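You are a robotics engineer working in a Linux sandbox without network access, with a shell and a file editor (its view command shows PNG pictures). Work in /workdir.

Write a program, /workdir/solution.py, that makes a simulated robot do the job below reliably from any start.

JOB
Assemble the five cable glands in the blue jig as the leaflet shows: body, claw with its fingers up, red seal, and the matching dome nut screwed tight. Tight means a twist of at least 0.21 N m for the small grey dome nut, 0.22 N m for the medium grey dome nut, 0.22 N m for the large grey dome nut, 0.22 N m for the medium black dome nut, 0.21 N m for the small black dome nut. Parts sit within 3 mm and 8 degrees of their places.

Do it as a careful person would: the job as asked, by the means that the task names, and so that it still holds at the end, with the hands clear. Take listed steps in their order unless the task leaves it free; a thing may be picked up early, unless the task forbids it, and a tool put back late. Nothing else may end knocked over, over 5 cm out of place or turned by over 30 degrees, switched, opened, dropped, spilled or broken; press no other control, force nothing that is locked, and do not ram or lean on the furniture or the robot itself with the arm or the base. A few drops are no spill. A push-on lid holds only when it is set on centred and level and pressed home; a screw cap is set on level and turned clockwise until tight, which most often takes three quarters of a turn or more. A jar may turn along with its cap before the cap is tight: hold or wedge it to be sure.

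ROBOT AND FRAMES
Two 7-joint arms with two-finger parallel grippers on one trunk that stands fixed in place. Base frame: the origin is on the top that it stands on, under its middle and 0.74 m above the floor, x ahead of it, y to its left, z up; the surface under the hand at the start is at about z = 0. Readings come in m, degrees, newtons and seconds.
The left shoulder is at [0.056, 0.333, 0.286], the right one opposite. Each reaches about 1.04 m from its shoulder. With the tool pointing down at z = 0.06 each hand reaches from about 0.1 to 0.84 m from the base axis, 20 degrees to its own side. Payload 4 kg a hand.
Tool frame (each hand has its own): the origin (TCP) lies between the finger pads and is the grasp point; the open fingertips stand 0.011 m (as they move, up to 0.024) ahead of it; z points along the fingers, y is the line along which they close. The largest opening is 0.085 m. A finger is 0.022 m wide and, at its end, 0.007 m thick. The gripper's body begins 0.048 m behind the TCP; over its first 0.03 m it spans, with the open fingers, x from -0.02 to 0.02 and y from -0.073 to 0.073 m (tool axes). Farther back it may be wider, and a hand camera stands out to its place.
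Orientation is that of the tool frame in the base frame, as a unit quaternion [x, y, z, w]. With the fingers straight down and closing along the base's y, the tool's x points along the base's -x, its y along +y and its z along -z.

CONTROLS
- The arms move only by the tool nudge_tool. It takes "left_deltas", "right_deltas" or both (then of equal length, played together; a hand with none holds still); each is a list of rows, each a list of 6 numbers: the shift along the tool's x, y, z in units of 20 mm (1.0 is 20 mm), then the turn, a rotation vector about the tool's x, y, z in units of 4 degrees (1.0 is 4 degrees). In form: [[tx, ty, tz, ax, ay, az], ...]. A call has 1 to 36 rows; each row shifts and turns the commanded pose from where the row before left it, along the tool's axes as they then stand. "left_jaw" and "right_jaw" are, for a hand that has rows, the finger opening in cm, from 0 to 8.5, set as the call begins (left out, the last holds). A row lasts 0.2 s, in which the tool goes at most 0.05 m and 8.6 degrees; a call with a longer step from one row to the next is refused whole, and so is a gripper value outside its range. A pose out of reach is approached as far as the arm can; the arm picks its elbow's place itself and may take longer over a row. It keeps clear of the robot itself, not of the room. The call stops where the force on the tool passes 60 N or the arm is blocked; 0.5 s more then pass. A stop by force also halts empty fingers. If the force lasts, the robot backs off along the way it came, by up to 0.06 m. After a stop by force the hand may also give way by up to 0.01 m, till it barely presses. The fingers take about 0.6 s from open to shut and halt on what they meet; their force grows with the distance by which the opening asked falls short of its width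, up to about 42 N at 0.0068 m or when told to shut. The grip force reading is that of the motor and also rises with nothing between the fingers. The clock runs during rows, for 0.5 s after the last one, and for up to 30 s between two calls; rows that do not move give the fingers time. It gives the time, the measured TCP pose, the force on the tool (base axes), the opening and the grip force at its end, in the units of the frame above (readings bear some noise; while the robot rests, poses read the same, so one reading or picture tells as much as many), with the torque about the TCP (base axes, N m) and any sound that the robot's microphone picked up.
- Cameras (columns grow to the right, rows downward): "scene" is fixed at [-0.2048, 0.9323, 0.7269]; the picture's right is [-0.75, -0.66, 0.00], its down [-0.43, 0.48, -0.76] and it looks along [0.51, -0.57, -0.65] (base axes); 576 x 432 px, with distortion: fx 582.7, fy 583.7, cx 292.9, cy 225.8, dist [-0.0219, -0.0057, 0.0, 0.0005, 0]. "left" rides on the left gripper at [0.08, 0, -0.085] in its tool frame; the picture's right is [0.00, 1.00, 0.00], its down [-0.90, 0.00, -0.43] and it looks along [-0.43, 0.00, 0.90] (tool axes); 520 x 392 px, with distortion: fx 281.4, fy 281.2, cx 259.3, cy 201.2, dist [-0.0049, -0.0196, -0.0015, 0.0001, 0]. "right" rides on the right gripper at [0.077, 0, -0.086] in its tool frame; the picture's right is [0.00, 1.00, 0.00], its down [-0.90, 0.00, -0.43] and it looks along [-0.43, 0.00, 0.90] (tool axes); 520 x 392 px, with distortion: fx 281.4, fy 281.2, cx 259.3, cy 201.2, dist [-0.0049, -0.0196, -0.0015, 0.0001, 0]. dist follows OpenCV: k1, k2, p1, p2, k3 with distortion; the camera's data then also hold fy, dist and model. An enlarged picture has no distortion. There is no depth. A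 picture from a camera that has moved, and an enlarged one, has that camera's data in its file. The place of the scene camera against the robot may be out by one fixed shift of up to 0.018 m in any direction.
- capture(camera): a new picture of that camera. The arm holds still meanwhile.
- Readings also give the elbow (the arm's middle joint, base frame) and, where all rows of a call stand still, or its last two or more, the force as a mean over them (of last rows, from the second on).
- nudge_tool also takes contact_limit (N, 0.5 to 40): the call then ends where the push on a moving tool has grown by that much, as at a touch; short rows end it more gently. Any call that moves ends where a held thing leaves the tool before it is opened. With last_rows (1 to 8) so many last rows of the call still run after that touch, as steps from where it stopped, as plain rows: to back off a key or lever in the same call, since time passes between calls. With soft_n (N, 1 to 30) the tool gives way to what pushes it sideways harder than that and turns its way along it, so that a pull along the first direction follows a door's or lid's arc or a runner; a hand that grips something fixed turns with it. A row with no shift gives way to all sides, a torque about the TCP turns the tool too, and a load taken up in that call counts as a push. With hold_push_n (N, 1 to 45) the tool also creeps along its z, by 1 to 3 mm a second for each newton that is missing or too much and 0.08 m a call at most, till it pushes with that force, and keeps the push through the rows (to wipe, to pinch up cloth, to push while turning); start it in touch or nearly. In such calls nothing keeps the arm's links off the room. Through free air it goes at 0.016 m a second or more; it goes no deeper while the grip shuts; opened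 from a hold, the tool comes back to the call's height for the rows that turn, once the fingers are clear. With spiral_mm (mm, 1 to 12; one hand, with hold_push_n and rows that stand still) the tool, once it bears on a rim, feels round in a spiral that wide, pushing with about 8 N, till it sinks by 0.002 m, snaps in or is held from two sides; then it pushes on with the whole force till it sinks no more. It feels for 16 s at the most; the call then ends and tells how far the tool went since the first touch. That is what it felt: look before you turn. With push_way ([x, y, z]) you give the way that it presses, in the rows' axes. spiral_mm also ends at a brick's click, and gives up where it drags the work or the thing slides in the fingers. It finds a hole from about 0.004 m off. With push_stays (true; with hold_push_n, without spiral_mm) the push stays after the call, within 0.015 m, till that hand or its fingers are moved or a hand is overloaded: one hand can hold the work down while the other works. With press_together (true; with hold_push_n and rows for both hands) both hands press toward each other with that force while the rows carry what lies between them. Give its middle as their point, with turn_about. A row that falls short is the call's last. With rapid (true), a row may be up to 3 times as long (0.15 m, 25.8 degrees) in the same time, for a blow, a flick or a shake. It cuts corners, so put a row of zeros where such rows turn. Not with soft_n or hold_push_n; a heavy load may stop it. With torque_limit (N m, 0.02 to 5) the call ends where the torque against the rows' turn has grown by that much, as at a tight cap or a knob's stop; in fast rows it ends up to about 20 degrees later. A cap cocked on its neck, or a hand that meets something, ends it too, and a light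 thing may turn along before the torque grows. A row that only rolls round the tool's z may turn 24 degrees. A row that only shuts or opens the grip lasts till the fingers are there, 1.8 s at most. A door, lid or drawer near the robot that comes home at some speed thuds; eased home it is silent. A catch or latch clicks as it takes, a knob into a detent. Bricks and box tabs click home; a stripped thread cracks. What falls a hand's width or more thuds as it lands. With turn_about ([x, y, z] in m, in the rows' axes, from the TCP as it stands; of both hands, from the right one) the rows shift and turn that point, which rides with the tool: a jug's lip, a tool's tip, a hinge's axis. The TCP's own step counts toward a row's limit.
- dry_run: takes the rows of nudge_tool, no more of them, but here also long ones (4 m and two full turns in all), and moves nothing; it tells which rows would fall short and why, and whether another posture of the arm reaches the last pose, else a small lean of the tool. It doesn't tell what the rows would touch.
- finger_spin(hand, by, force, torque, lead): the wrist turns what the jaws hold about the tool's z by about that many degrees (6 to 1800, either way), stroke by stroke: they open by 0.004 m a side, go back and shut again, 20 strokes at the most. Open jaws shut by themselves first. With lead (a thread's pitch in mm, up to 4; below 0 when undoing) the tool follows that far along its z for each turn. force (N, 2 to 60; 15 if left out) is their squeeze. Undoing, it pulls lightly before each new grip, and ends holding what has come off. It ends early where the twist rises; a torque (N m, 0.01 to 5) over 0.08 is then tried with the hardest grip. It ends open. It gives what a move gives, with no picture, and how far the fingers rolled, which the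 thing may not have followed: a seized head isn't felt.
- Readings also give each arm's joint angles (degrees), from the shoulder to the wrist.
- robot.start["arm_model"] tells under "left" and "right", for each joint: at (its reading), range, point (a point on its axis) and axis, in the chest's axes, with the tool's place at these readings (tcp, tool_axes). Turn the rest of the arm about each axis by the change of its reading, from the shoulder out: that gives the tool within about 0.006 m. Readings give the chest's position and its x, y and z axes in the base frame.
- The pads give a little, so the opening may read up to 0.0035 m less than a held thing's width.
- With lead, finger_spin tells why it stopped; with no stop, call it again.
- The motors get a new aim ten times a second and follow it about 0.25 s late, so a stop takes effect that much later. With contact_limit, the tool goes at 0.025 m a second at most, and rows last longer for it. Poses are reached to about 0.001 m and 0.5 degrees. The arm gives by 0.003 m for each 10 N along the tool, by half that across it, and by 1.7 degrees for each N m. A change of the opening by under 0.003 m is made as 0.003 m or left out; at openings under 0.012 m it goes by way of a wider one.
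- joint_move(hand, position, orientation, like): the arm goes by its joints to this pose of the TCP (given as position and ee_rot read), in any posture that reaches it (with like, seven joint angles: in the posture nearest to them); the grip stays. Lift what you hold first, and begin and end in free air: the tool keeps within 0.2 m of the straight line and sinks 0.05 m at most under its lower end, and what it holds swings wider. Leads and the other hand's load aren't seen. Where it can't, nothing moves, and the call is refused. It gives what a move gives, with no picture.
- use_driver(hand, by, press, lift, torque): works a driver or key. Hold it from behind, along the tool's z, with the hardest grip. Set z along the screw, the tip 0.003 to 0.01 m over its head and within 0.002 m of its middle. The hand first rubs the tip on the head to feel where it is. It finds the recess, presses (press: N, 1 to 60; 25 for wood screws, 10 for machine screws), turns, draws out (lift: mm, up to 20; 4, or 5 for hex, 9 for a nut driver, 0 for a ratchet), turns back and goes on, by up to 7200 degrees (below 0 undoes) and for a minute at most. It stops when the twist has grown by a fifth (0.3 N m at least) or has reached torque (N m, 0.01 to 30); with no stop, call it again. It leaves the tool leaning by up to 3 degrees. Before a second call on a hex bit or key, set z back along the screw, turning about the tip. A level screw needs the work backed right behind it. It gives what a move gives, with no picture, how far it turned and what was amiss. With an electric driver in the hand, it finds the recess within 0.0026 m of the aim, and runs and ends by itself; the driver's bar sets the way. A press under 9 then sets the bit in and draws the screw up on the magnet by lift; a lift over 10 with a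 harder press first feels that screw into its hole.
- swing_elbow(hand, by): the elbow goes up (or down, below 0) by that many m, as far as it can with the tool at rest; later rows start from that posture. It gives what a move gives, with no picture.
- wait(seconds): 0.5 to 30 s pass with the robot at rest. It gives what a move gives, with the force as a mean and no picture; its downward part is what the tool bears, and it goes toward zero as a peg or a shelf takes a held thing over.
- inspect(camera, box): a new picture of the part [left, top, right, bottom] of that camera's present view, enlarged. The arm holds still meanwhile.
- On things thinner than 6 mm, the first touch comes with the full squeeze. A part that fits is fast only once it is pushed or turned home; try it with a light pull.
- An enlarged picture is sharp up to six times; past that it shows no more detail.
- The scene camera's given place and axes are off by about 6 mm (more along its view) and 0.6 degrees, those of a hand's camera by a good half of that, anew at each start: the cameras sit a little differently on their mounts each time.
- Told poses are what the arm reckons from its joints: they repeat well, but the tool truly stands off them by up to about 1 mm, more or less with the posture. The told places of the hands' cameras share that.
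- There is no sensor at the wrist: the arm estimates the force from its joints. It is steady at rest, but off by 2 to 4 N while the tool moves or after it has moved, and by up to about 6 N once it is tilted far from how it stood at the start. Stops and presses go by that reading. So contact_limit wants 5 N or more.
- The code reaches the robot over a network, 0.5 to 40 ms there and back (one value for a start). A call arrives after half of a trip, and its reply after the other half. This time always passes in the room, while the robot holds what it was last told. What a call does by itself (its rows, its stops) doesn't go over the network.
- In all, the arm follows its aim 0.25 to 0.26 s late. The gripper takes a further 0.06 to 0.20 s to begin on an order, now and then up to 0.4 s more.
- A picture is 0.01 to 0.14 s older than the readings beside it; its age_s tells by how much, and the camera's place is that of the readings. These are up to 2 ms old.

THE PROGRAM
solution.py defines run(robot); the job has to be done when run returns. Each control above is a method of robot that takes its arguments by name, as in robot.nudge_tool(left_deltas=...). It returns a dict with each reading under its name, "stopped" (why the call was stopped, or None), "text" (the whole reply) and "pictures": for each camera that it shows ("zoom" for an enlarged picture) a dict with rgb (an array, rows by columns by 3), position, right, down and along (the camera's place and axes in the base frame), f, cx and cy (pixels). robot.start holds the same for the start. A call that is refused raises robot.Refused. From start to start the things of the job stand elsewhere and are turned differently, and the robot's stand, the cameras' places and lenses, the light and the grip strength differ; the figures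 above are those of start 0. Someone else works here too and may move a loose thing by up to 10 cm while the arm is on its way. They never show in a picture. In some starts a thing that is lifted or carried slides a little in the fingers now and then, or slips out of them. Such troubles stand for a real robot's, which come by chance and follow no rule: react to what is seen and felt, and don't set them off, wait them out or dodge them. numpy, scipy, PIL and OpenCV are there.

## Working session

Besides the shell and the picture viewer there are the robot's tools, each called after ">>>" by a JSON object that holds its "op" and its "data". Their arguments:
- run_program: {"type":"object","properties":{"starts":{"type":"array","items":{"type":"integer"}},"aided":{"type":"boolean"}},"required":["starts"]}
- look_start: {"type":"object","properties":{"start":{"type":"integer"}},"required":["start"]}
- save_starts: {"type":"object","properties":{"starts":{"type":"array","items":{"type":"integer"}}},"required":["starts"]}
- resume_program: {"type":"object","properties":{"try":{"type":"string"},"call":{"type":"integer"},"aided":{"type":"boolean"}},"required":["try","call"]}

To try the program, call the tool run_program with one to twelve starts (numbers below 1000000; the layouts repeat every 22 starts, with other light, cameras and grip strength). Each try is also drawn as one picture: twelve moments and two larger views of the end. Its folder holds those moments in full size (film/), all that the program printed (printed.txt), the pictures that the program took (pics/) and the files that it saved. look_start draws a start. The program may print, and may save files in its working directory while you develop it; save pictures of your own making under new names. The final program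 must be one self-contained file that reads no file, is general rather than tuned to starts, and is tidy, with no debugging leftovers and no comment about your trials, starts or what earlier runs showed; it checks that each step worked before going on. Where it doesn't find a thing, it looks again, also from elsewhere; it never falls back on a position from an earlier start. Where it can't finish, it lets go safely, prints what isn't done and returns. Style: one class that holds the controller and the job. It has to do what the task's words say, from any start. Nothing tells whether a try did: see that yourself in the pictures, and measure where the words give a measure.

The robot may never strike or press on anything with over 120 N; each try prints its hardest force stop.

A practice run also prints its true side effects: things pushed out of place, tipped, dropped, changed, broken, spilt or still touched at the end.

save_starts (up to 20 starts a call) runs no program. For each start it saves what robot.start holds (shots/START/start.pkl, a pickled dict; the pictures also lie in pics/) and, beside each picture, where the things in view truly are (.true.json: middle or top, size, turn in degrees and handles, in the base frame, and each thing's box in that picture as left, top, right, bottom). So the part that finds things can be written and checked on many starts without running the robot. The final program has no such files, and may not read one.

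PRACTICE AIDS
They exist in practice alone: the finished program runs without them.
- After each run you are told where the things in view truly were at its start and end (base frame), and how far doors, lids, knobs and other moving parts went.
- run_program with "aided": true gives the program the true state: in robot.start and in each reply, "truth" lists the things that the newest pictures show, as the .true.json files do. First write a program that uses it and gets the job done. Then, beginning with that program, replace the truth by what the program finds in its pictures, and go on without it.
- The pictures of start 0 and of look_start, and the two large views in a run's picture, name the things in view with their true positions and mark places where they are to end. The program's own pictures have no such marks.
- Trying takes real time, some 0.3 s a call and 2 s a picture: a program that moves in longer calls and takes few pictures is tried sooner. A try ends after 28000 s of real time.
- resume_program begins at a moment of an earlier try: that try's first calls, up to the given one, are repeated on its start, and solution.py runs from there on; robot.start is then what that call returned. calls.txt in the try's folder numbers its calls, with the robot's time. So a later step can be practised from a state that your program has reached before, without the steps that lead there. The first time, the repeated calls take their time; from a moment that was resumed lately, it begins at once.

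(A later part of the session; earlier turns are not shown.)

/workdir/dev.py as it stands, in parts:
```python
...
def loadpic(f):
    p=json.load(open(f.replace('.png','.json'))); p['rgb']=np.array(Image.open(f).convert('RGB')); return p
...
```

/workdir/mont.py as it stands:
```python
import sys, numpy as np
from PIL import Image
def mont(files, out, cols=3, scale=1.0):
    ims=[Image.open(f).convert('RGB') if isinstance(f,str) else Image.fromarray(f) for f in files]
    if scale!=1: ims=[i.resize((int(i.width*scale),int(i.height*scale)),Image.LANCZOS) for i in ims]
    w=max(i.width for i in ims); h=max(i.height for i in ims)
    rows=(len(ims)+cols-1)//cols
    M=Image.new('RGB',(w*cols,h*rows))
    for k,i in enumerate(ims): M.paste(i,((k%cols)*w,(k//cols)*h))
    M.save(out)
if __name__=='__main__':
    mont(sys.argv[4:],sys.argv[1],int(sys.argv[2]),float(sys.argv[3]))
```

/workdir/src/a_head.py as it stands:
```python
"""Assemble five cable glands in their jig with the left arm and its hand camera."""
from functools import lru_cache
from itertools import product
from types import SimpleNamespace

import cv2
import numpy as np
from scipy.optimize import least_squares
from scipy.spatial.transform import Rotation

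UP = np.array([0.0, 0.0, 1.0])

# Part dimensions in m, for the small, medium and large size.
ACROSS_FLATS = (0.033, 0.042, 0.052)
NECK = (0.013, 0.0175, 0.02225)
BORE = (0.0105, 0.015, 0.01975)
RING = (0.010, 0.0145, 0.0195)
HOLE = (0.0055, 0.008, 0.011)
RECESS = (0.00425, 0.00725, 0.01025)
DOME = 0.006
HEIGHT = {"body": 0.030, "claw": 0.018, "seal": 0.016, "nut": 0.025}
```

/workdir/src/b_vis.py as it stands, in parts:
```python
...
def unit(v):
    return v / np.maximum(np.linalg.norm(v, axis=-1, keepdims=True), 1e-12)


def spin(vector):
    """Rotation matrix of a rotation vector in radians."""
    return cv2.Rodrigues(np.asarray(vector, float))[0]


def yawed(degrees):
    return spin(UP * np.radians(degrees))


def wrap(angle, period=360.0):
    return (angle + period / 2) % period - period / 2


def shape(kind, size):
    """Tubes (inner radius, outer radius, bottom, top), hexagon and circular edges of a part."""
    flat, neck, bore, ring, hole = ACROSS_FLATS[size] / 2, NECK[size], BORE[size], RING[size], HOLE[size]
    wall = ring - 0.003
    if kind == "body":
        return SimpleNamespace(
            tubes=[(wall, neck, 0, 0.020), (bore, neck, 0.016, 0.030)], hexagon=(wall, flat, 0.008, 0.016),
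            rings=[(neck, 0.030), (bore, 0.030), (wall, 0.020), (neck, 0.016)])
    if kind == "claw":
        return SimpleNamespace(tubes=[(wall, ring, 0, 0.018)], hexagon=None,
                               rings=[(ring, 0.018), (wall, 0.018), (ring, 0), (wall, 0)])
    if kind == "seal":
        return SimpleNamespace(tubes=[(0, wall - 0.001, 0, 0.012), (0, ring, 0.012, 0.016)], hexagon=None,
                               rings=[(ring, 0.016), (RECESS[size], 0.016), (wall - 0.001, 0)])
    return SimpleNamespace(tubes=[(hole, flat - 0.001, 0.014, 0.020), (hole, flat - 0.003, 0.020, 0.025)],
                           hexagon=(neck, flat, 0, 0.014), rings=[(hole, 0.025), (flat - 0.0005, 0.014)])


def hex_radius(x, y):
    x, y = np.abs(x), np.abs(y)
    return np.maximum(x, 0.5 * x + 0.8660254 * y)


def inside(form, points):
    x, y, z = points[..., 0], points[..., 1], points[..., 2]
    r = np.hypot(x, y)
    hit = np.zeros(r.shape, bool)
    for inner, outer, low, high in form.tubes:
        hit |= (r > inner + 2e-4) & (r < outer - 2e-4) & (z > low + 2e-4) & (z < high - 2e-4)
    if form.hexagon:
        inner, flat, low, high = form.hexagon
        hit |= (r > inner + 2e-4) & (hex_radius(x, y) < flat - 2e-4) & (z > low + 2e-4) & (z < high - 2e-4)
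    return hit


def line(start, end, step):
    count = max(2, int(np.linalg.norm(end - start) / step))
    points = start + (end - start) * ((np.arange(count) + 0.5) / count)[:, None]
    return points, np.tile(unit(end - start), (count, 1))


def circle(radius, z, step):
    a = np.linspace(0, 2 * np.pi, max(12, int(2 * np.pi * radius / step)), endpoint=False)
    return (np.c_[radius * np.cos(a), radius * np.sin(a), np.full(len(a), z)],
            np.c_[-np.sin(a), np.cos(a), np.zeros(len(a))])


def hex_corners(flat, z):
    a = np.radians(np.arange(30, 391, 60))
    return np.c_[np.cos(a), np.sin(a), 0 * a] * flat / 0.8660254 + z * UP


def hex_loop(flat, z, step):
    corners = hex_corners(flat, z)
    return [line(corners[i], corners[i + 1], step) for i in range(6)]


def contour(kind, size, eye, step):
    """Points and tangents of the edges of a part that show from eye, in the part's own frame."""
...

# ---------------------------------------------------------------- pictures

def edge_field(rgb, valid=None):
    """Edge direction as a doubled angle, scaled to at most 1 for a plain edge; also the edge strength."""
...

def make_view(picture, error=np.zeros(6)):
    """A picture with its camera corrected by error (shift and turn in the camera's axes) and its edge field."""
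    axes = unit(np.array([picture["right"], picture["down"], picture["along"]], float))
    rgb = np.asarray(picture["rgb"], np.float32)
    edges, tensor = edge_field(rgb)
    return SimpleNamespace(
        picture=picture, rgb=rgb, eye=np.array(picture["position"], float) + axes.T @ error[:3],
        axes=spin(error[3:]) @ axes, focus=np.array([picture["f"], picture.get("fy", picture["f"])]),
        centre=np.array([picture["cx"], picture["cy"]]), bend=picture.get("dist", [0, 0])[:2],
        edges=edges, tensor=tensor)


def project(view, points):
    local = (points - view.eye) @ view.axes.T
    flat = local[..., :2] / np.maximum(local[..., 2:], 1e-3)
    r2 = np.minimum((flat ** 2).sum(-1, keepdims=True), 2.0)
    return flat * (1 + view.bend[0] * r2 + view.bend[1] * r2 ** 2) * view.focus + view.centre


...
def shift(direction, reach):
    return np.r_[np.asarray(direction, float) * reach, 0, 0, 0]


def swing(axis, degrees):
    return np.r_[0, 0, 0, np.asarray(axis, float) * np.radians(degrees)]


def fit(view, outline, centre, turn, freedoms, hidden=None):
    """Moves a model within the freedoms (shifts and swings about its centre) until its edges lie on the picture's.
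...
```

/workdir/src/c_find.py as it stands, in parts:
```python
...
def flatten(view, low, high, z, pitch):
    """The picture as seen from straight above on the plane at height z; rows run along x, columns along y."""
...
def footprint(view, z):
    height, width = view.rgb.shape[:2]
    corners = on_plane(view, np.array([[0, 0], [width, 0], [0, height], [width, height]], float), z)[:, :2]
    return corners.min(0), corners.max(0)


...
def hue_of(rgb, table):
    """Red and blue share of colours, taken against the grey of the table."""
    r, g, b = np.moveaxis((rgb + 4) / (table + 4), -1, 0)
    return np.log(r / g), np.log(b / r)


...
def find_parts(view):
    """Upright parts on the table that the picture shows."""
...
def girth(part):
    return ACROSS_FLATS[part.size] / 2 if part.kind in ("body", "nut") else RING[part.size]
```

```bash
cd /workdir && python3 - <<'EOF'
b=open('src/b_vis.py').read()
old=b[b.index('def shape(kind'):b.index('# ---------------------------------------------------------------- pictures')]
new='''def hex_radius(x, y):
    x, y = np.abs(x), np.abs(y)
    return np.maximum(x, 0.5 * x + 0.8660254 * y)


def shape(kind, size):
    """A thing in its own frame: solids (inner, outer, bottom, top) and edges (radius, height), round and hexagonal."""
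    flat, neck, bore, ring = ACROSS_FLATS[size] / 2, NECK[size], BORE[size], RING[size]
    wall, hole = ring - 0.0027, HOLE[size]
    form = SimpleNamespace(tubes=[], hexagons=[], circles=[], loops=[], dome=None)
    if kind == "pocket":
        form.hexagons = [(flat + 0.002, flat + 0.005, 0.004, RIM)]
        form.loops = [(flat + 0.005, RIM), (flat + 0.002, RIM), (flat + 0.0005, RIM - 0.0015)]
    elif kind == "body":
        form.tubes = [(wall, neck, 0, 0.020), (bore, neck, 0.016, 0.030)]
        form.hexagons = [(neck, flat, 0.009, 0.016)]
        form.circles = [(neck, 0.030), (bore, 0.030), (neck, 0.016)]
        form.loops = [(flat, 0.016), (flat, 0.009)]
    elif kind == "claw":
        form.tubes = [(wall, ring, 0, 0.018)]
        form.circles = [(ring - 0.0003, 0.018), (wall, 0.018), (ring, 0), (wall, 0)]
    elif kind == "seal":
        form.tubes = [(0, wall - 0.001, 0, 0.012), (0, ring, 0.012, 0.016)]
        form.circles = [(ring - 0.0002, 0.016), (RECESS[size], 0.016), (wall - 0.001, 0)]
    else:
        form.tubes = [(neck, flat - 0.0005, 0.013, 0.020), (hole, flat - 0.003, 0.0225, 0.025)]
        form.hexagons = [(neck, flat, 0, 0.013)]
        form.circles = [(hole + 0.0003, 0.025), (hole, 0.0225)]
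        form.loops = [(flat, 0.013), (flat, 0)]
        form.dome = (flat - 0.0003 - DOME, 0.025 - DOME)
    return form


def inside(form, points, slack=3e-4):
    x, y, z = points[..., 0], points[..., 1], points[..., 2]
    r = np.hypot(x, y)
    hit = np.zeros(r.shape, bool)
    for solids, extent in ((form.tubes, r), (form.hexagons, hex_radius(x, y))):
        for inner, outer, low, high in solids:
            hit |= (extent > inner + slack) & (extent < outer - slack) & (z > low + slack) & (z < high - slack)
    if form.dome:
        radius, height = form.dome
        hit |= np.hypot(r - radius, z - height) < DOME - slack
    return hit


def line(start, end, step):
    count = max(2, int(np.linalg.norm(end - start) / step))
    points = start + (end - start) * ((np.arange(count) + 0.5) / count)[:, None]
    return points, np.tile(unit(end - start), (count, 1))


def circle(radius, z, step):
    a = np.linspace(0, 2 * np.pi, max(12, int(2 * np.pi * radius / step)), endpoint=False)
    return (np.c_[radius * np.cos(a), radius * np.sin(a), np.full(len(a), z)],
            np.c_[-np.sin(a), np.cos(a), np.zeros(len(a))])


def hex_corners(flat, z):
    a = np.radians(np.arange(30, 391, 60))
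    return np.c_[np.cos(a), np.sin(a), 0 * a] * flat / 0.8660254 + z * UP


def joined(curves):
    return tuple(np.vstack(column) for column in zip(*curves))


def edges_of(form, eye, step):
    """All edges and silhouettes of a form seen from eye, hidden ones too, each as points and tangents."""
    curves = [circle(radius, z, step) for radius, z in form.circles]
    for flat, z in form.loops:
        corners = hex_corners(flat, z)
        curves.append(joined(line(corners[i], corners[i + 1], step) for i in range(6)))
    if form.dome:
        rim, along = circle(*form.dome, step * form.dome[0] / (form.dome[0] + DOME))
        outward, sight = unit(rim * [1, 1, 0]), unit(eye - rim)
        rise = np.arctan2(-(sight * outward).sum(1), sight[:, 2])[:, None]
        far = (rise[:, 0] > -0.15) & (rise[:, 0] < 1.6)
        curves.append(((rim + DOME * (np.cos(rise) * outward + np.sin(rise) * UP))[far], along[far]))
    distance, bearing = np.hypot(*eye[:2]), np.arctan2(eye[1], eye[0])
    if distance > max(0.05, 0.3 * abs(eye[2])):
        for _, flat, low, high in form.hexagons:
            curves.append(joined(line(a, b, step) for a, b in zip(hex_corners(flat, low)[:6], hex_corners(flat, high))))
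        for _, radius, low, high in form.tubes[:1 if form.dome else None]:
            sides = [radius * np.array([np.cos(a), np.sin(a), 0])
                     for a in bearing + np.arccos(radius / distance) * np.array([1, -1])]
            curves.append(joined(line(side + low * UP, side + high * UP, step) for side in sides))
    return curves


def covered(form, points, eye):
    rays = points[:, None] + unit(eye - points)[:, None] * np.arange(0.0008, 0.05, 0.0014)[:, None]
    return inside(form, rays).any(1)


def contour(kind, size, eye, step=0.001):
    """Points and tangents of the edges of a thing that show from eye, in the thing's own frame."""
    form = shape(kind, size)
    points, tangents = joined(edges_of(form, eye, step))
    seen = ~covered(form, points, eye)
    return points[seen], tangents[seen]


'''
open('src/b_vis.py','w').write(b.replace(old,new))
h=open('src/a_head.py').read().replace('DOME = 0.006','DOME = 0.005\nRIM = 0.022')
h+='''
# The jig's pockets from the grey end on: size, whether the gland is black, offset along the row.
POCKETS = ((0, False, 0.153), (1, False, 0.0785), (2, False, 0.0), (1, True, -0.0785), (0, True, -0.153))

# The left arm.
SHOULDER = np.array([0.06, 0.33, 0.2857])
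UPPER_ARM, FOREARM, HAND = 0.4208, 0.3143, 0.3095
OPEN = 0.085
'''
open('src/a_head.py','w').write(h)
EOF
cat > src/d_arm.py <<'EOF'


# ---------------------------------------------------------------- the arm

def facing(yaw, lean=0.0):
    """Tool orientation: fingers down, camera side toward yaw, fingers leaning toward that side by lean."""
    return yawed(yaw) @ np.diag([1.0, -1.0, -1.0]) @ spin([0, np.radians(lean), 0])


def bearing_of(point):
    return np.degrees(np.arctan2(point[..., 1] - SHOULDER[1], point[..., 0] - SHOULDER[0]))


def fingertip(opening):
    """How far the fingertips stand ahead of the TCP at an opening."""
    return np.sqrt(0.0575 ** 2 - (0.037 - (OPEN - opening) / 2) ** 2) - 0.033


def joints_for(positions, turns):
    """Elbow-up joint angles for tool poses, and a cost that grows toward the arm's limits (infinite beyond)."""
    wrist = positions - HAND * turns[:, :, 2] - SHOULDER
    span, out = np.linalg.norm(wrist, axis=1), np.hypot(wrist[:, 0], wrist[:, 1])
    bend = np.pi - np.arccos(np.clip((UPPER_ARM ** 2 + FOREARM ** 2 - span ** 2) / (2 * UPPER_ARM * FOREARM), -1, 1))
    pitch = np.arctan2(out, wrist[:, 2]) - np.arctan2(FOREARM * np.sin(bend), UPPER_ARM + FOREARM * np.cos(bend))
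    heading = np.arctan2(wrist[:, 1], wrist[:, 0])
    local = Rotation.from_euler("ZY", np.c_[heading, pitch + bend]).as_matrix().transpose(0, 2, 1) @ turns
    joints = np.degrees(np.c_[-heading, pitch, 0 * pitch, bend, np.arctan2(local[:, 1, 2], local[:, 0, 2]),
                              np.arccos(np.clip(local[:, 2, 2], -1, 1)), np.arctan2(-local[:, 2, 1], local[:, 2, 0])])
    spare = np.c_[160 - abs(joints[:, 0]), joints[:, 1] + 30, (143.8 - joints[:, 3]) * 5, joints[:, 3] - 20,
                  115 - abs(joints[:, 4]), (joints[:, 5] - 6) * 2, 112 - joints[:, 5], 166 - abs(joints[:, 6])]
    cost = (np.maximum(1 - spare / 20, 0) ** 2).sum(1)
    return joints, np.where((spare.min(1) > 0) & (out > 0.08), cost, np.inf)


def pose_for(joints):
    shoulder = Rotation.from_euler("ZYZ", joints[:, :3] * [-1, 1, 1], degrees=True)
    elbow = shoulder * Rotation.from_euler("Y", joints[:, 3:4], degrees=True)
    tool = elbow * Rotation.from_euler("ZYZ", joints[:, 4:] - [0, 0, 180], degrees=True)
    return SHOULDER + UPPER_ARM * shoulder.apply(UP) + FOREARM * elbow.apply(UP) + HAND * tool.apply(UP), tool.as_matrix()


def hand_hull(opening):
    """Spheres (x, y, z, radius) in the tool frame that outline the fingers, the palm, the camera and the wrist."""
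    tip, half = fingertip(opening), opening / 2
    hull = [(x, side * (half + out), tip - back, 0) for side in (1, -1) for x in np.linspace(-0.011, 0.011, 5)
            for back, out in ((0, 0), (0, 0.0075), (0.011, 0), (0.011, 0.008), (0.016, 0.0135), (0.026, 0.0195))]
    hull += [(x, side * y, z, 0.008) for side in (1, -1) for x in (-0.01, 0.01)
             for y, z in ((half + 0.018, tip - 0.039), (half + 0.025, tip - 0.051), (0.06, -0.06), (0.066, -0.078))]
    hull += [(0, y, -0.068, 0.021) for y in (-0.03, 0, 0.03)]
    hull += [(0, 0, z, 0.046) for z in (-0.11, -0.15, -0.25, -0.31)]
    hull += [(0.082, 0, -0.1, 0.03), (0.05, 0, -0.11, 0.03), (0, 0, -0.195, 0.075)]
    return np.array(hull)


def box_gap(points, low, high):
    """Distance from points to a box, negative inside."""
    beyond = np.maximum(low - points, points - high)
    return np.linalg.norm(np.maximum(beyond, 0), axis=-1) + np.minimum(beyond.max(-1), 0)


def column_gap(points, centre, radius, top):
    beyond = np.stack([np.linalg.norm(points[..., :2] - centre[:2], axis=-1) - radius, points[..., 2] - top], -1)
    return np.linalg.norm(np.maximum(beyond, 0), axis=-1) + np.minimum(beyond.max(-1), 0)


def robot_gap(points):
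    """Distance from points to the arm's own base and to the post between the arms."""
    pole = np.stack([points[..., 0] + 0.35 * np.maximum(points[..., 2] - 0.1, 0), points[..., 1]], -1)
    return np.minimum.reduce([
        column_gap(points, SHOULDER, 0.05, 0.33), np.linalg.norm(points - SHOULDER, axis=-1) - 0.075,
        column_gap(points, np.zeros(2), 0.055, 0.1), np.linalg.norm(pole, axis=-1) - 0.025,
        box_gap(points, np.array([-0.125, -0.032, -1]), np.array([0.073, 0.032, 0.106]))])


def between(start, end, step=0.03, degrees=7.0):
    """Poses from start (not included) to end on a straight line, in rows that the arm accepts."""
    twist = Rotation.from_matrix(start[1].T @ end[1]).as_rotvec()
    count = int(max(np.linalg.norm(end[0] - start[0]) / step, np.degrees(np.linalg.norm(twist)) / degrees) + 0.999)
    return [(start[0] + (end[0] - start[0]) * share, start[1] @ spin(twist * share))
            for share in np.arange(1, count + 1) / max(count, 1)]
EOF
cat > src/e_job.py <<'EOF'


# ---------------------------------------------------------------- the job

class GlandAssembler:
    def __init__(self, robot):
        self.robot = robot
        self.state = robot.wait(seconds=0.5)
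        self.aim = self.pose()
        self.opening = self.state["left_grip_width"]
        self.camera_error = np.zeros(6)
        self.lens = make_view(robot.capture(camera="left")["pictures"]["left"])
        self.camera_place = self.aim[1].T @ (self.lens.eye - self.aim[0])
        self.camera_sight = self.aim[1].T @ self.lens.axes[2]
        self.jig = None
        self.pockets, self.parts, self.boards, self.clutter = [], [], [], []
        self.held = None

    # ---- moving

    def pose(self):
        return np.array(self.state["left_position"]), Rotation.from_quat(self.state["left_ee_rot"]).as_matrix()

    def follow(self, poses, opening=None, **options):
        """Takes the tool through the poses. Returns why it stopped short, or None."""
        poses = poses or [self.aim]
        if opening is not None:
            self.opening = opening
            options["left_jaw"] = float(np.clip(opening, 0, OPEN)) * 100
        for first in range(0, len(poses), 36):
            path = [self.aim] + poses[first:first + 36]
            rows = [np.r_[a[1].T @ (b[0] - a[0]) / 0.02, Rotation.from_matrix(a[1].T @ b[1]).as_rotvec(degrees=True) / 4]
                    for a, b in zip(path, path[1:])]
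            self.state = self.robot.nudge_tool(left_deltas=np.round(rows, 6).tolist(), **options)
            trouble = self.state["stopped"] or next((key for key in self.state if "out of reach" in key), None)
            if trouble:
                self.aim = self.reached(path)
                return trouble
            self.aim = path[-1]
        return None

    def reached(self, path):
        """The commanded pose after a stop: the point of the path nearest to the tool, else the tool's own pose."""
        position, turn = self.pose()
        fine = path[:1] + [pose for a, b in zip(path, path[1:]) for pose in between(a, b, 0.0003, 0.5)]
        miss = [np.linalg.norm(p - position) + 0.05 * np.linalg.norm(r - turn) for p, r in fine]
        return fine[int(np.argmin(miss))] if min(miss) < 0.002 else (position, turn)

    def move(self, position, turn=None, step=0.03, **options):
        return self.follow(between(self.aim, (position, self.aim[1] if turn is None else turn), step), **options)

    def grip(self, opening):
        return self.follow([], opening)

    def clearance(self, positions, turns, hull, skip=()):
        """The least distance between the hull, at each of the poses, and everything known to stand about."""
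        points = positions[:, None] + np.einsum("nij,kj->nki", turns, hull[:, :3])
        gaps = np.minimum(self.fixture_gap(points), points[..., 2] + 0.003)
        columns = [(part.centre, girth(part) * (1.1 if part.kind in ("body", "nut") else 1), HEIGHT[part.kind])
                   for part in self.parts if not any(part is other for other in skip)]
        columns += [(pocket.centre, ACROSS_FLATS[pocket.size] * 0.55 + 0.005, RIM) for pocket in self.pockets
                    if not any(pocket is other for other in skip)]
        low, high = points.min((0, 1)) - 0.12, points.max((0, 1)) + 0.12
        for centre, radius, top in columns + self.clutter:
            if (centre[:2] > low[:2]).all() and (centre[:2] < high[:2]).all() and top > low[2]:
                gaps = np.minimum(gaps, column_gap(points, centre, radius, top))
        return (gaps - hull[:, 3]).min(1)

    def fixture_gap(self, points):
        gaps = robot_gap(points)
        if self.jig:
            local = (points - self.jig.centre) @ self.jig.turn
            gaps = np.minimum(gaps, box_gap(local, np.array([-0.047, -0.205, -1]), np.array([0.037, 0.205, 0.005])))
            for low, high in self.boards:
                face = (low[0] - local[..., 0]) * np.sin(BOARD_SLOPE) + local[..., 2] * np.cos(BOARD_SLOPE)
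                gaps = np.minimum(gaps, np.maximum(face, box_gap(local, low, high)))
        return gaps

    def fly(self, position, turn):
        """Takes the empty hand through free air to a pose, over a higher way where the direct one is not clear."""
        hull = hand_hull(max(self.opening, self.state["left_grip_width"]))
        share = np.linspace(0, 1, 25)[:, None]
        for rise in (0, 0.03, 0.06, 0.1, 0.15, 0.22):
            level = min(self.aim[0][2], position[2]) + rise
            stops = np.array([self.aim[0], position])
            stops[:, 2] = np.maximum(stops[:, 2], level)
            joints = joints_for(stops, np.array([self.aim[1], turn]))[0]
            start = joints[0] if rise else np.array(self.state["left_joint angles"])
            ends = self.clearance(stops, np.array([self.aim[1], turn]), hull).min()
            if self.clearance(*pose_for(start + (joints[1] - start) * share), hull).min() > min(0.015, ends - 0.004):
                break
        if rise:
            self.move(stops[0], step=0.04)
        self.state = self.robot.joint_move(hand="left", position=stops[1].tolist(), like=joints[1].tolist(),
                                           orientation=Rotation.from_matrix(turn).as_quat().tolist())
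        self.aim = self.pose() if self.state["stopped"] else (stops[1], turn)
        return self.state["stopped"] or (self.move(position, step=0.04) if stops[1, 2] > position[2] else None)

    # ---- looking

    def picture(self, point=None, half_width=0.05):
        """A picture of the hand camera: the whole view, or enlarged around a point."""
        if point is None:
            return make_view(self.robot.capture(camera="left")["pictures"]["left"], self.camera_error)
        position, turn = self.pose()
        self.lens.eye = position + turn @ self.camera_place
        right = turn[:, 1]
        self.lens.axes = np.array([right, np.cross(turn @ self.camera_sight, right), turn @ self.camera_sight])
        full = np.array(self.lens.rgb.shape[1::-1]) / 2
        depth = max((point - self.lens.eye) @ self.lens.axes[2], 0.05)
        half = full * np.clip(self.lens.focus[0] * half_width / depth / full[0], 1 / 6, 1)
        middle = np.clip(project(self.lens, point), half, 2 * full - half)
        box = np.rint(np.r_[middle - half, middle + half]).astype(int).tolist()
        return make_view(self.robot.inspect(camera="left", box=box)["pictures"]["zoom"], self.camera_error)

    def face(self, point, distance, yaw=None, slant=10.0):
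        """Points the camera at a point from about above, with a free line of sight. Returns whether it could."""
        yaws, leans = np.array(list(product(np.arange(0, 360, 15), (-20, -10, 0, 10, 20)))).T
        turns = np.array([facing(a, b) for a, b in zip(yaws, leans)])
        sights = turns @ self.camera_sight
        positions = point - distance * sights - turns @ self.camera_place
        joints, cost = joints_for(positions, turns)
        cost += (np.degrees(np.arccos(-sights[:, 2])) - slant) ** 2 / 200
        cost += np.abs(joints - self.state["left_joint angles"]).max(1) / 100
        cost += abs(joints[:, 6]) / 200 if yaw is None else abs(wrap(yaws - yaw)) / 15
        cost[self.clearance(positions, turns, hand_hull(OPEN)) < 0.025] = np.inf
        rays = point - sights[:, None] * np.linspace(0.04, distance, 12)[:, None]
        cost += 100 * np.maximum(0.03 - self.fixture_gap(rays).min(1), 0)
        for i in np.argsort(cost)[:4]:
            try:
                if np.isfinite(cost[i]) and not self.fly(positions[i], turns[i]):
                    return True
            except self.robot.Refused:
                continue
        return False

    def park_right_arm(self):
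        self.state = self.robot.joint_move(hand="right", position=[0.37, -0.33, 0.35], like=[0, 0, 0, 95, 0, 85, 90],
                                           orientation=Rotation.from_matrix(facing(90)).as_quat().tolist())

    def find_jig(self):
        for x, y in ((0.28, 0.4), (0.28, 0.2), (0.28, 0.6), (0.42, 0.4), (0.15, 0.65), (0.3, 0.0)):
            if self.face(np.array([x, y, 0]), 0.5, yaw=0):
                self.jig = find_plate(self.picture())
                if self.jig:
                    self.pockets = [SimpleNamespace(size=size, black=black, stack=[], turn=self.jig.turn @ yawed(30),
                                                    centre=self.jig.centre + self.jig.turn[:, 1] * offset)
                                    for size, black, offset in POCKETS]
                    return True
        return False

    def sight_pockets(self, indices, reach):
        """Camera data, pocket index, pixel of the rim's middle and rotation for each pocket that shows well."""
        sightings = []
        for i in indices:
            pocket = self.pockets[i]
            view = self.picture(pocket.centre + RIM * UP, 0.06 + reach)
            ray = unit(view.eye - pocket.centre - RIM * UP)
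            outline = partial(contour, "pocket", pocket.size)
            centre, turn, _ = fit(view, outline, pocket.centre, pocket.turn,
                                  [shift((1, 0, 0), reach), shift((0, 1, 0), reach), shift(ray, 0.008)])
            centre, turn, score = fit(view, outline, centre, turn, [
                shift((1, 0, 0), 0.001), shift((0, 1, 0), 0.001), shift(ray, 0.004), swing(UP, 2)])
            self.note("pocket", i, score, centre)
            if score > 0.4:
                sightings.append((view.picture, i, project(view, centre + RIM * UP)))
        return sightings

    def calibrate(self):
        """Finds the pockets, and how the camera truly sits on the hand, from views at several turns of the wrist."""
        sightings = self.sight_pockets((0, 2, 4), 0.015)
        self.adjust(sightings)
        for middle, offset in ((1, -100), (1, 0), (3, 0), (3, 100), (2, 100)):
            point = self.pockets[middle].centre + RIM * UP
            if self.face(point, 0.2, yaw=bearing_of(point) + offset, slant=20):
                sightings += self.sight_pockets((middle - 1, middle, middle + 1), 0.012)
                miss = self.adjust(sightings)
        return miss

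    def adjust(self, sightings):
        """Fits the camera's error and the pockets' places to the sightings. Returns the median miss in m."""
        offsets = np.array([offset for _, _, offset in POCKETS])[:, None]

        def misses(x):
            centres = np.c_[x[6:16].reshape(5, 2), np.full(5, RIM)]
            row = centres[:, :2] - x[16:18] - offsets * [-np.sin(x[18]), np.cos(x[18])]
            seen = []
            for picture, i, pixel in sightings:
                camera = make_camera(picture, x[:6])
                span = np.linalg.norm(centres[i] - camera.eye)
                seen.append((project(camera, centres[i]) - pixel) / camera.focus * 0.2 / 0.0004 * min(span / 0.2, 1))
            return np.r_[np.concatenate(seen), x[:3] / 0.006, x[3:6] / 0.012, row.ravel() / 0.001]

        start = np.r_[self.camera_error, np.concatenate([pocket.centre[:2] for pocket in self.pockets]),
                      self.jig.centre[:2], np.arctan2(self.jig.turn[1, 0], self.jig.turn[0, 0])]
        x = least_squares(misses, least_squares(misses, start, x_scale=1e-3, loss="soft_l1").x, x_scale=1e-3, loss="cauchy").x
        self.camera_error = x[:6]
        self.jig.centre, self.jig.turn = np.r_[x[16:18], 0], spin(UP * x[18])
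        for pocket, place in zip(self.pockets, x[6:16].reshape(5, 2)):
            pocket.centre, pocket.turn = np.r_[place, 0], self.jig.turn @ yawed(30)
        self.note("adjust", x[:3] * 1000, np.degrees(x[3:6]), x[16:18], np.degrees(x[18]), misses(x)[:-16] * 0.4)
        return np.median(np.abs(misses(x)[:-16])) * 0.0004

    def note(self, *items):
        print("%.0f" % self.state["t"], *[np.round(i, 4 if np.abs(i).max() < 1 else 2).tolist() if isinstance(i, (float, np.ndarray, np.floating)) else i for i in items])
EOF
python3 - <<'EOF'
b=open('/workdir/src/b_vis.py').read()
old=b[b.index('def make_view'):b.index('def project')]
new='''def make_camera(picture, error):
    """The camera of a picture, corrected by error: a shift and a turn in the camera's own axes."""
    axes = unit(np.array([picture["right"], picture["down"], picture["along"]], float))
    return SimpleNamespace(
        eye=np.array(picture["position"], float) + axes.T @ error[:3], axes=spin(error[3:]) @ axes,
        focus=np.array([picture["f"], picture.get("fy", picture["f"])]),
        centre=np.array([picture["cx"], picture["cy"]]), bend=picture.get("dist", [0, 0])[:2])


def make_view(picture, error=np.zeros(6)):
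    view = make_camera(picture, error)
    view.picture, view.rgb = picture, np.asarray(picture["rgb"], np.float32)
    view.edges, view.tensor = edge_field(view.rgb)
    return view


'''
open('/workdir/src/b_vis.py','w').write(b.replace(old,new))
h=open('/workdir/src/a_head.py').read().replace('import lru_cache','import lru_cache, partial')
h+='BOARD_SLOPE = np.radians(60)\n'
open('/workdir/src/a_head.py','w').write(h)
EOF
cat >> src/c_find.py <<'EOF'


def find_plate(view):
    """Middle of the pocket row and rotation of the jig (x away from its labels), or None."""
    pitch = 0.002
    low, high = footprint(view, 0.008)
    rgb, valid, points = flatten(view, np.maximum(low, view.eye[:2] - 0.5), np.minimum(high, view.eye[:2] + 0.5), 0.008, pitch)
    table = np.median(rgb[valid], axis=0)
    blue = cv2.morphologyEx(((hue_of(rgb, table)[1] > 0.55) & valid).astype(np.uint8), cv2.MORPH_CLOSE, np.ones((3, 3)))
    count, labels = cv2.connectedComponents(blue)
    for label in np.argsort(-np.bincount(labels.ravel())[1:])[:4] + 1:
        spots = points[labels == label][:, :2]
        if len(spots) * pitch ** 2 < 0.018:
            break
        corners = cv2.boxPoints(cv2.minAreaRect(spots.astype(np.float32)))
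        across, along = sorted((corners[1] - corners[0], corners[2] - corners[1]), key=np.linalg.norm)
        if 0.07 < np.linalg.norm(across) < 0.11 and 0.35 < np.linalg.norm(along) < 0.45:
            centre, turn = np.r_[corners.mean(0), 0], spin(UP * np.arctan2(across[1], across[0]))
            local = (points - centre) @ turn
            strip = (abs(local[..., 1]) < 0.18) & (abs(abs(local[..., 0]) - 0.033) < 0.005)
            if rgb[strip & (local[..., 0] > 0)][:, 0].mean() > rgb[strip & (local[..., 0] < 0)][:, 0].mean():
                turn = turn @ yawed(180)
            return SimpleNamespace(centre=centre + 0.004 * turn[:, 0], turn=turn)
    return None
EOF
cat > build.sh <<'EOF'
#!/bin/sh
cd /workdir; cat src/[a-f]_*.py ${1:-src/z_run.py} > solution.py; python3 -c "import ast;ast.parse(open('solution.py').read())"
EOF
chmod +x build.sh
cat > exp.py <<'EOF'


def run(robot):
    import pickle
    g = GlandAssembler(robot)
    g.park_right_arm()
    print(g.find_jig(), g.jig)
    print('miss', g.calibrate())
    pickle.dump((g.camera_error, g.pockets, g.jig), open('cal.pkl','wb'))
    J=g.jig.centre
    parts=[]
    for d in ((0.13,0.2),(0.13,-0.02),(0.13,-0.24),(-0.1,0.15)):
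        p=J+np.r_[d,0]; g.face(p,0.4); parts+=[q for q in find_parts(g.picture(p,0.18)) if q.kind=='nut' and q.score>0.5]
    out=[]
    for q in parts:
        if any(np.linalg.norm(q.centre-o[2])<0.02 for o in out) or q.centre[0]>0.48: continue
        for off,sl in ((0,40),(90,10)):
            if g.face(q.centre+0.012*UP,0.19,yaw=bearing_of(q.centre)+off,slant=sl):
                out.append((g.picture(q.centre+0.012*UP,0.055).picture,q,q.centre))
    pickle.dump(out,open('nuts.pkl','wb'))
    print('\n'*1900, len(out))
EOF
./build.sh exp.py; sed -i 's/\[a-c\]_/[a-f]_/' dev.py; python3 -c "
from dev import *
for s in (0,1,2,3,4,8,12,13,14,16,19,21):
    j=find_plate(make_view(loadpic(sorted(glob.glob(f'runs/016_start{s}/pics/*_left.png'))[1]))); print(s,j and (j.centre.round(3),np.degrees(np.arctan2(j.turn[1,0],j.turn[0,0])).round(1)))
R=np.array([facing(90),facing(-20,20)]); P=np.array([[0.25,0.55,0.2],[0.3,0.3,0.1]]); q,c=joints_for(P,R); print(q.round(),c,pose_for(q)[0],abs(pose_for(q)[1]-R).max())
"
```

```text
0 (array([0.302, 0.402, 0.   ]), np.float64(0.0))
1 (array([0.293, 0.446, 0.   ]), np.float64(0.0))
2 (array([0.293, 0.497, 0.   ]), np.float64(0.0))
3 (array([0.29 , 0.291, 0.   ]), np.float64(0.4))
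4 (array([0.29 , 0.399, 0.   ]), np.float64(0.0))
8 (array([0.292, 0.303, 0.   ]), np.float64(0.5))
12 (array([0.288, 0.302, 0.   ]), np.float64(0.0))
13 (array([0.238, 0.443, 0.   ]), np.float64(0.0))
14 (array([0.291, 0.498, 0.   ]), np.float64(0.0))
16 (array([0.291, 0.294, 0.   ]), np.float64(0.0))
19 (array([0.296, 0.497, 0.   ]), np.float64(0.0))
21 (array([0.287, 0.493, 0.   ]), np.float64(0.0))
[[ -49.    6.    0.  122.   -0.   52.  -41.]
 [  -3.   11.    0.  158. -134.   10.  156.]] [ 0. inf] [[0.25 0.55 0.2 ]
 [0.3  0.3  0.1 ]] 3.9429924734491463e-16
```

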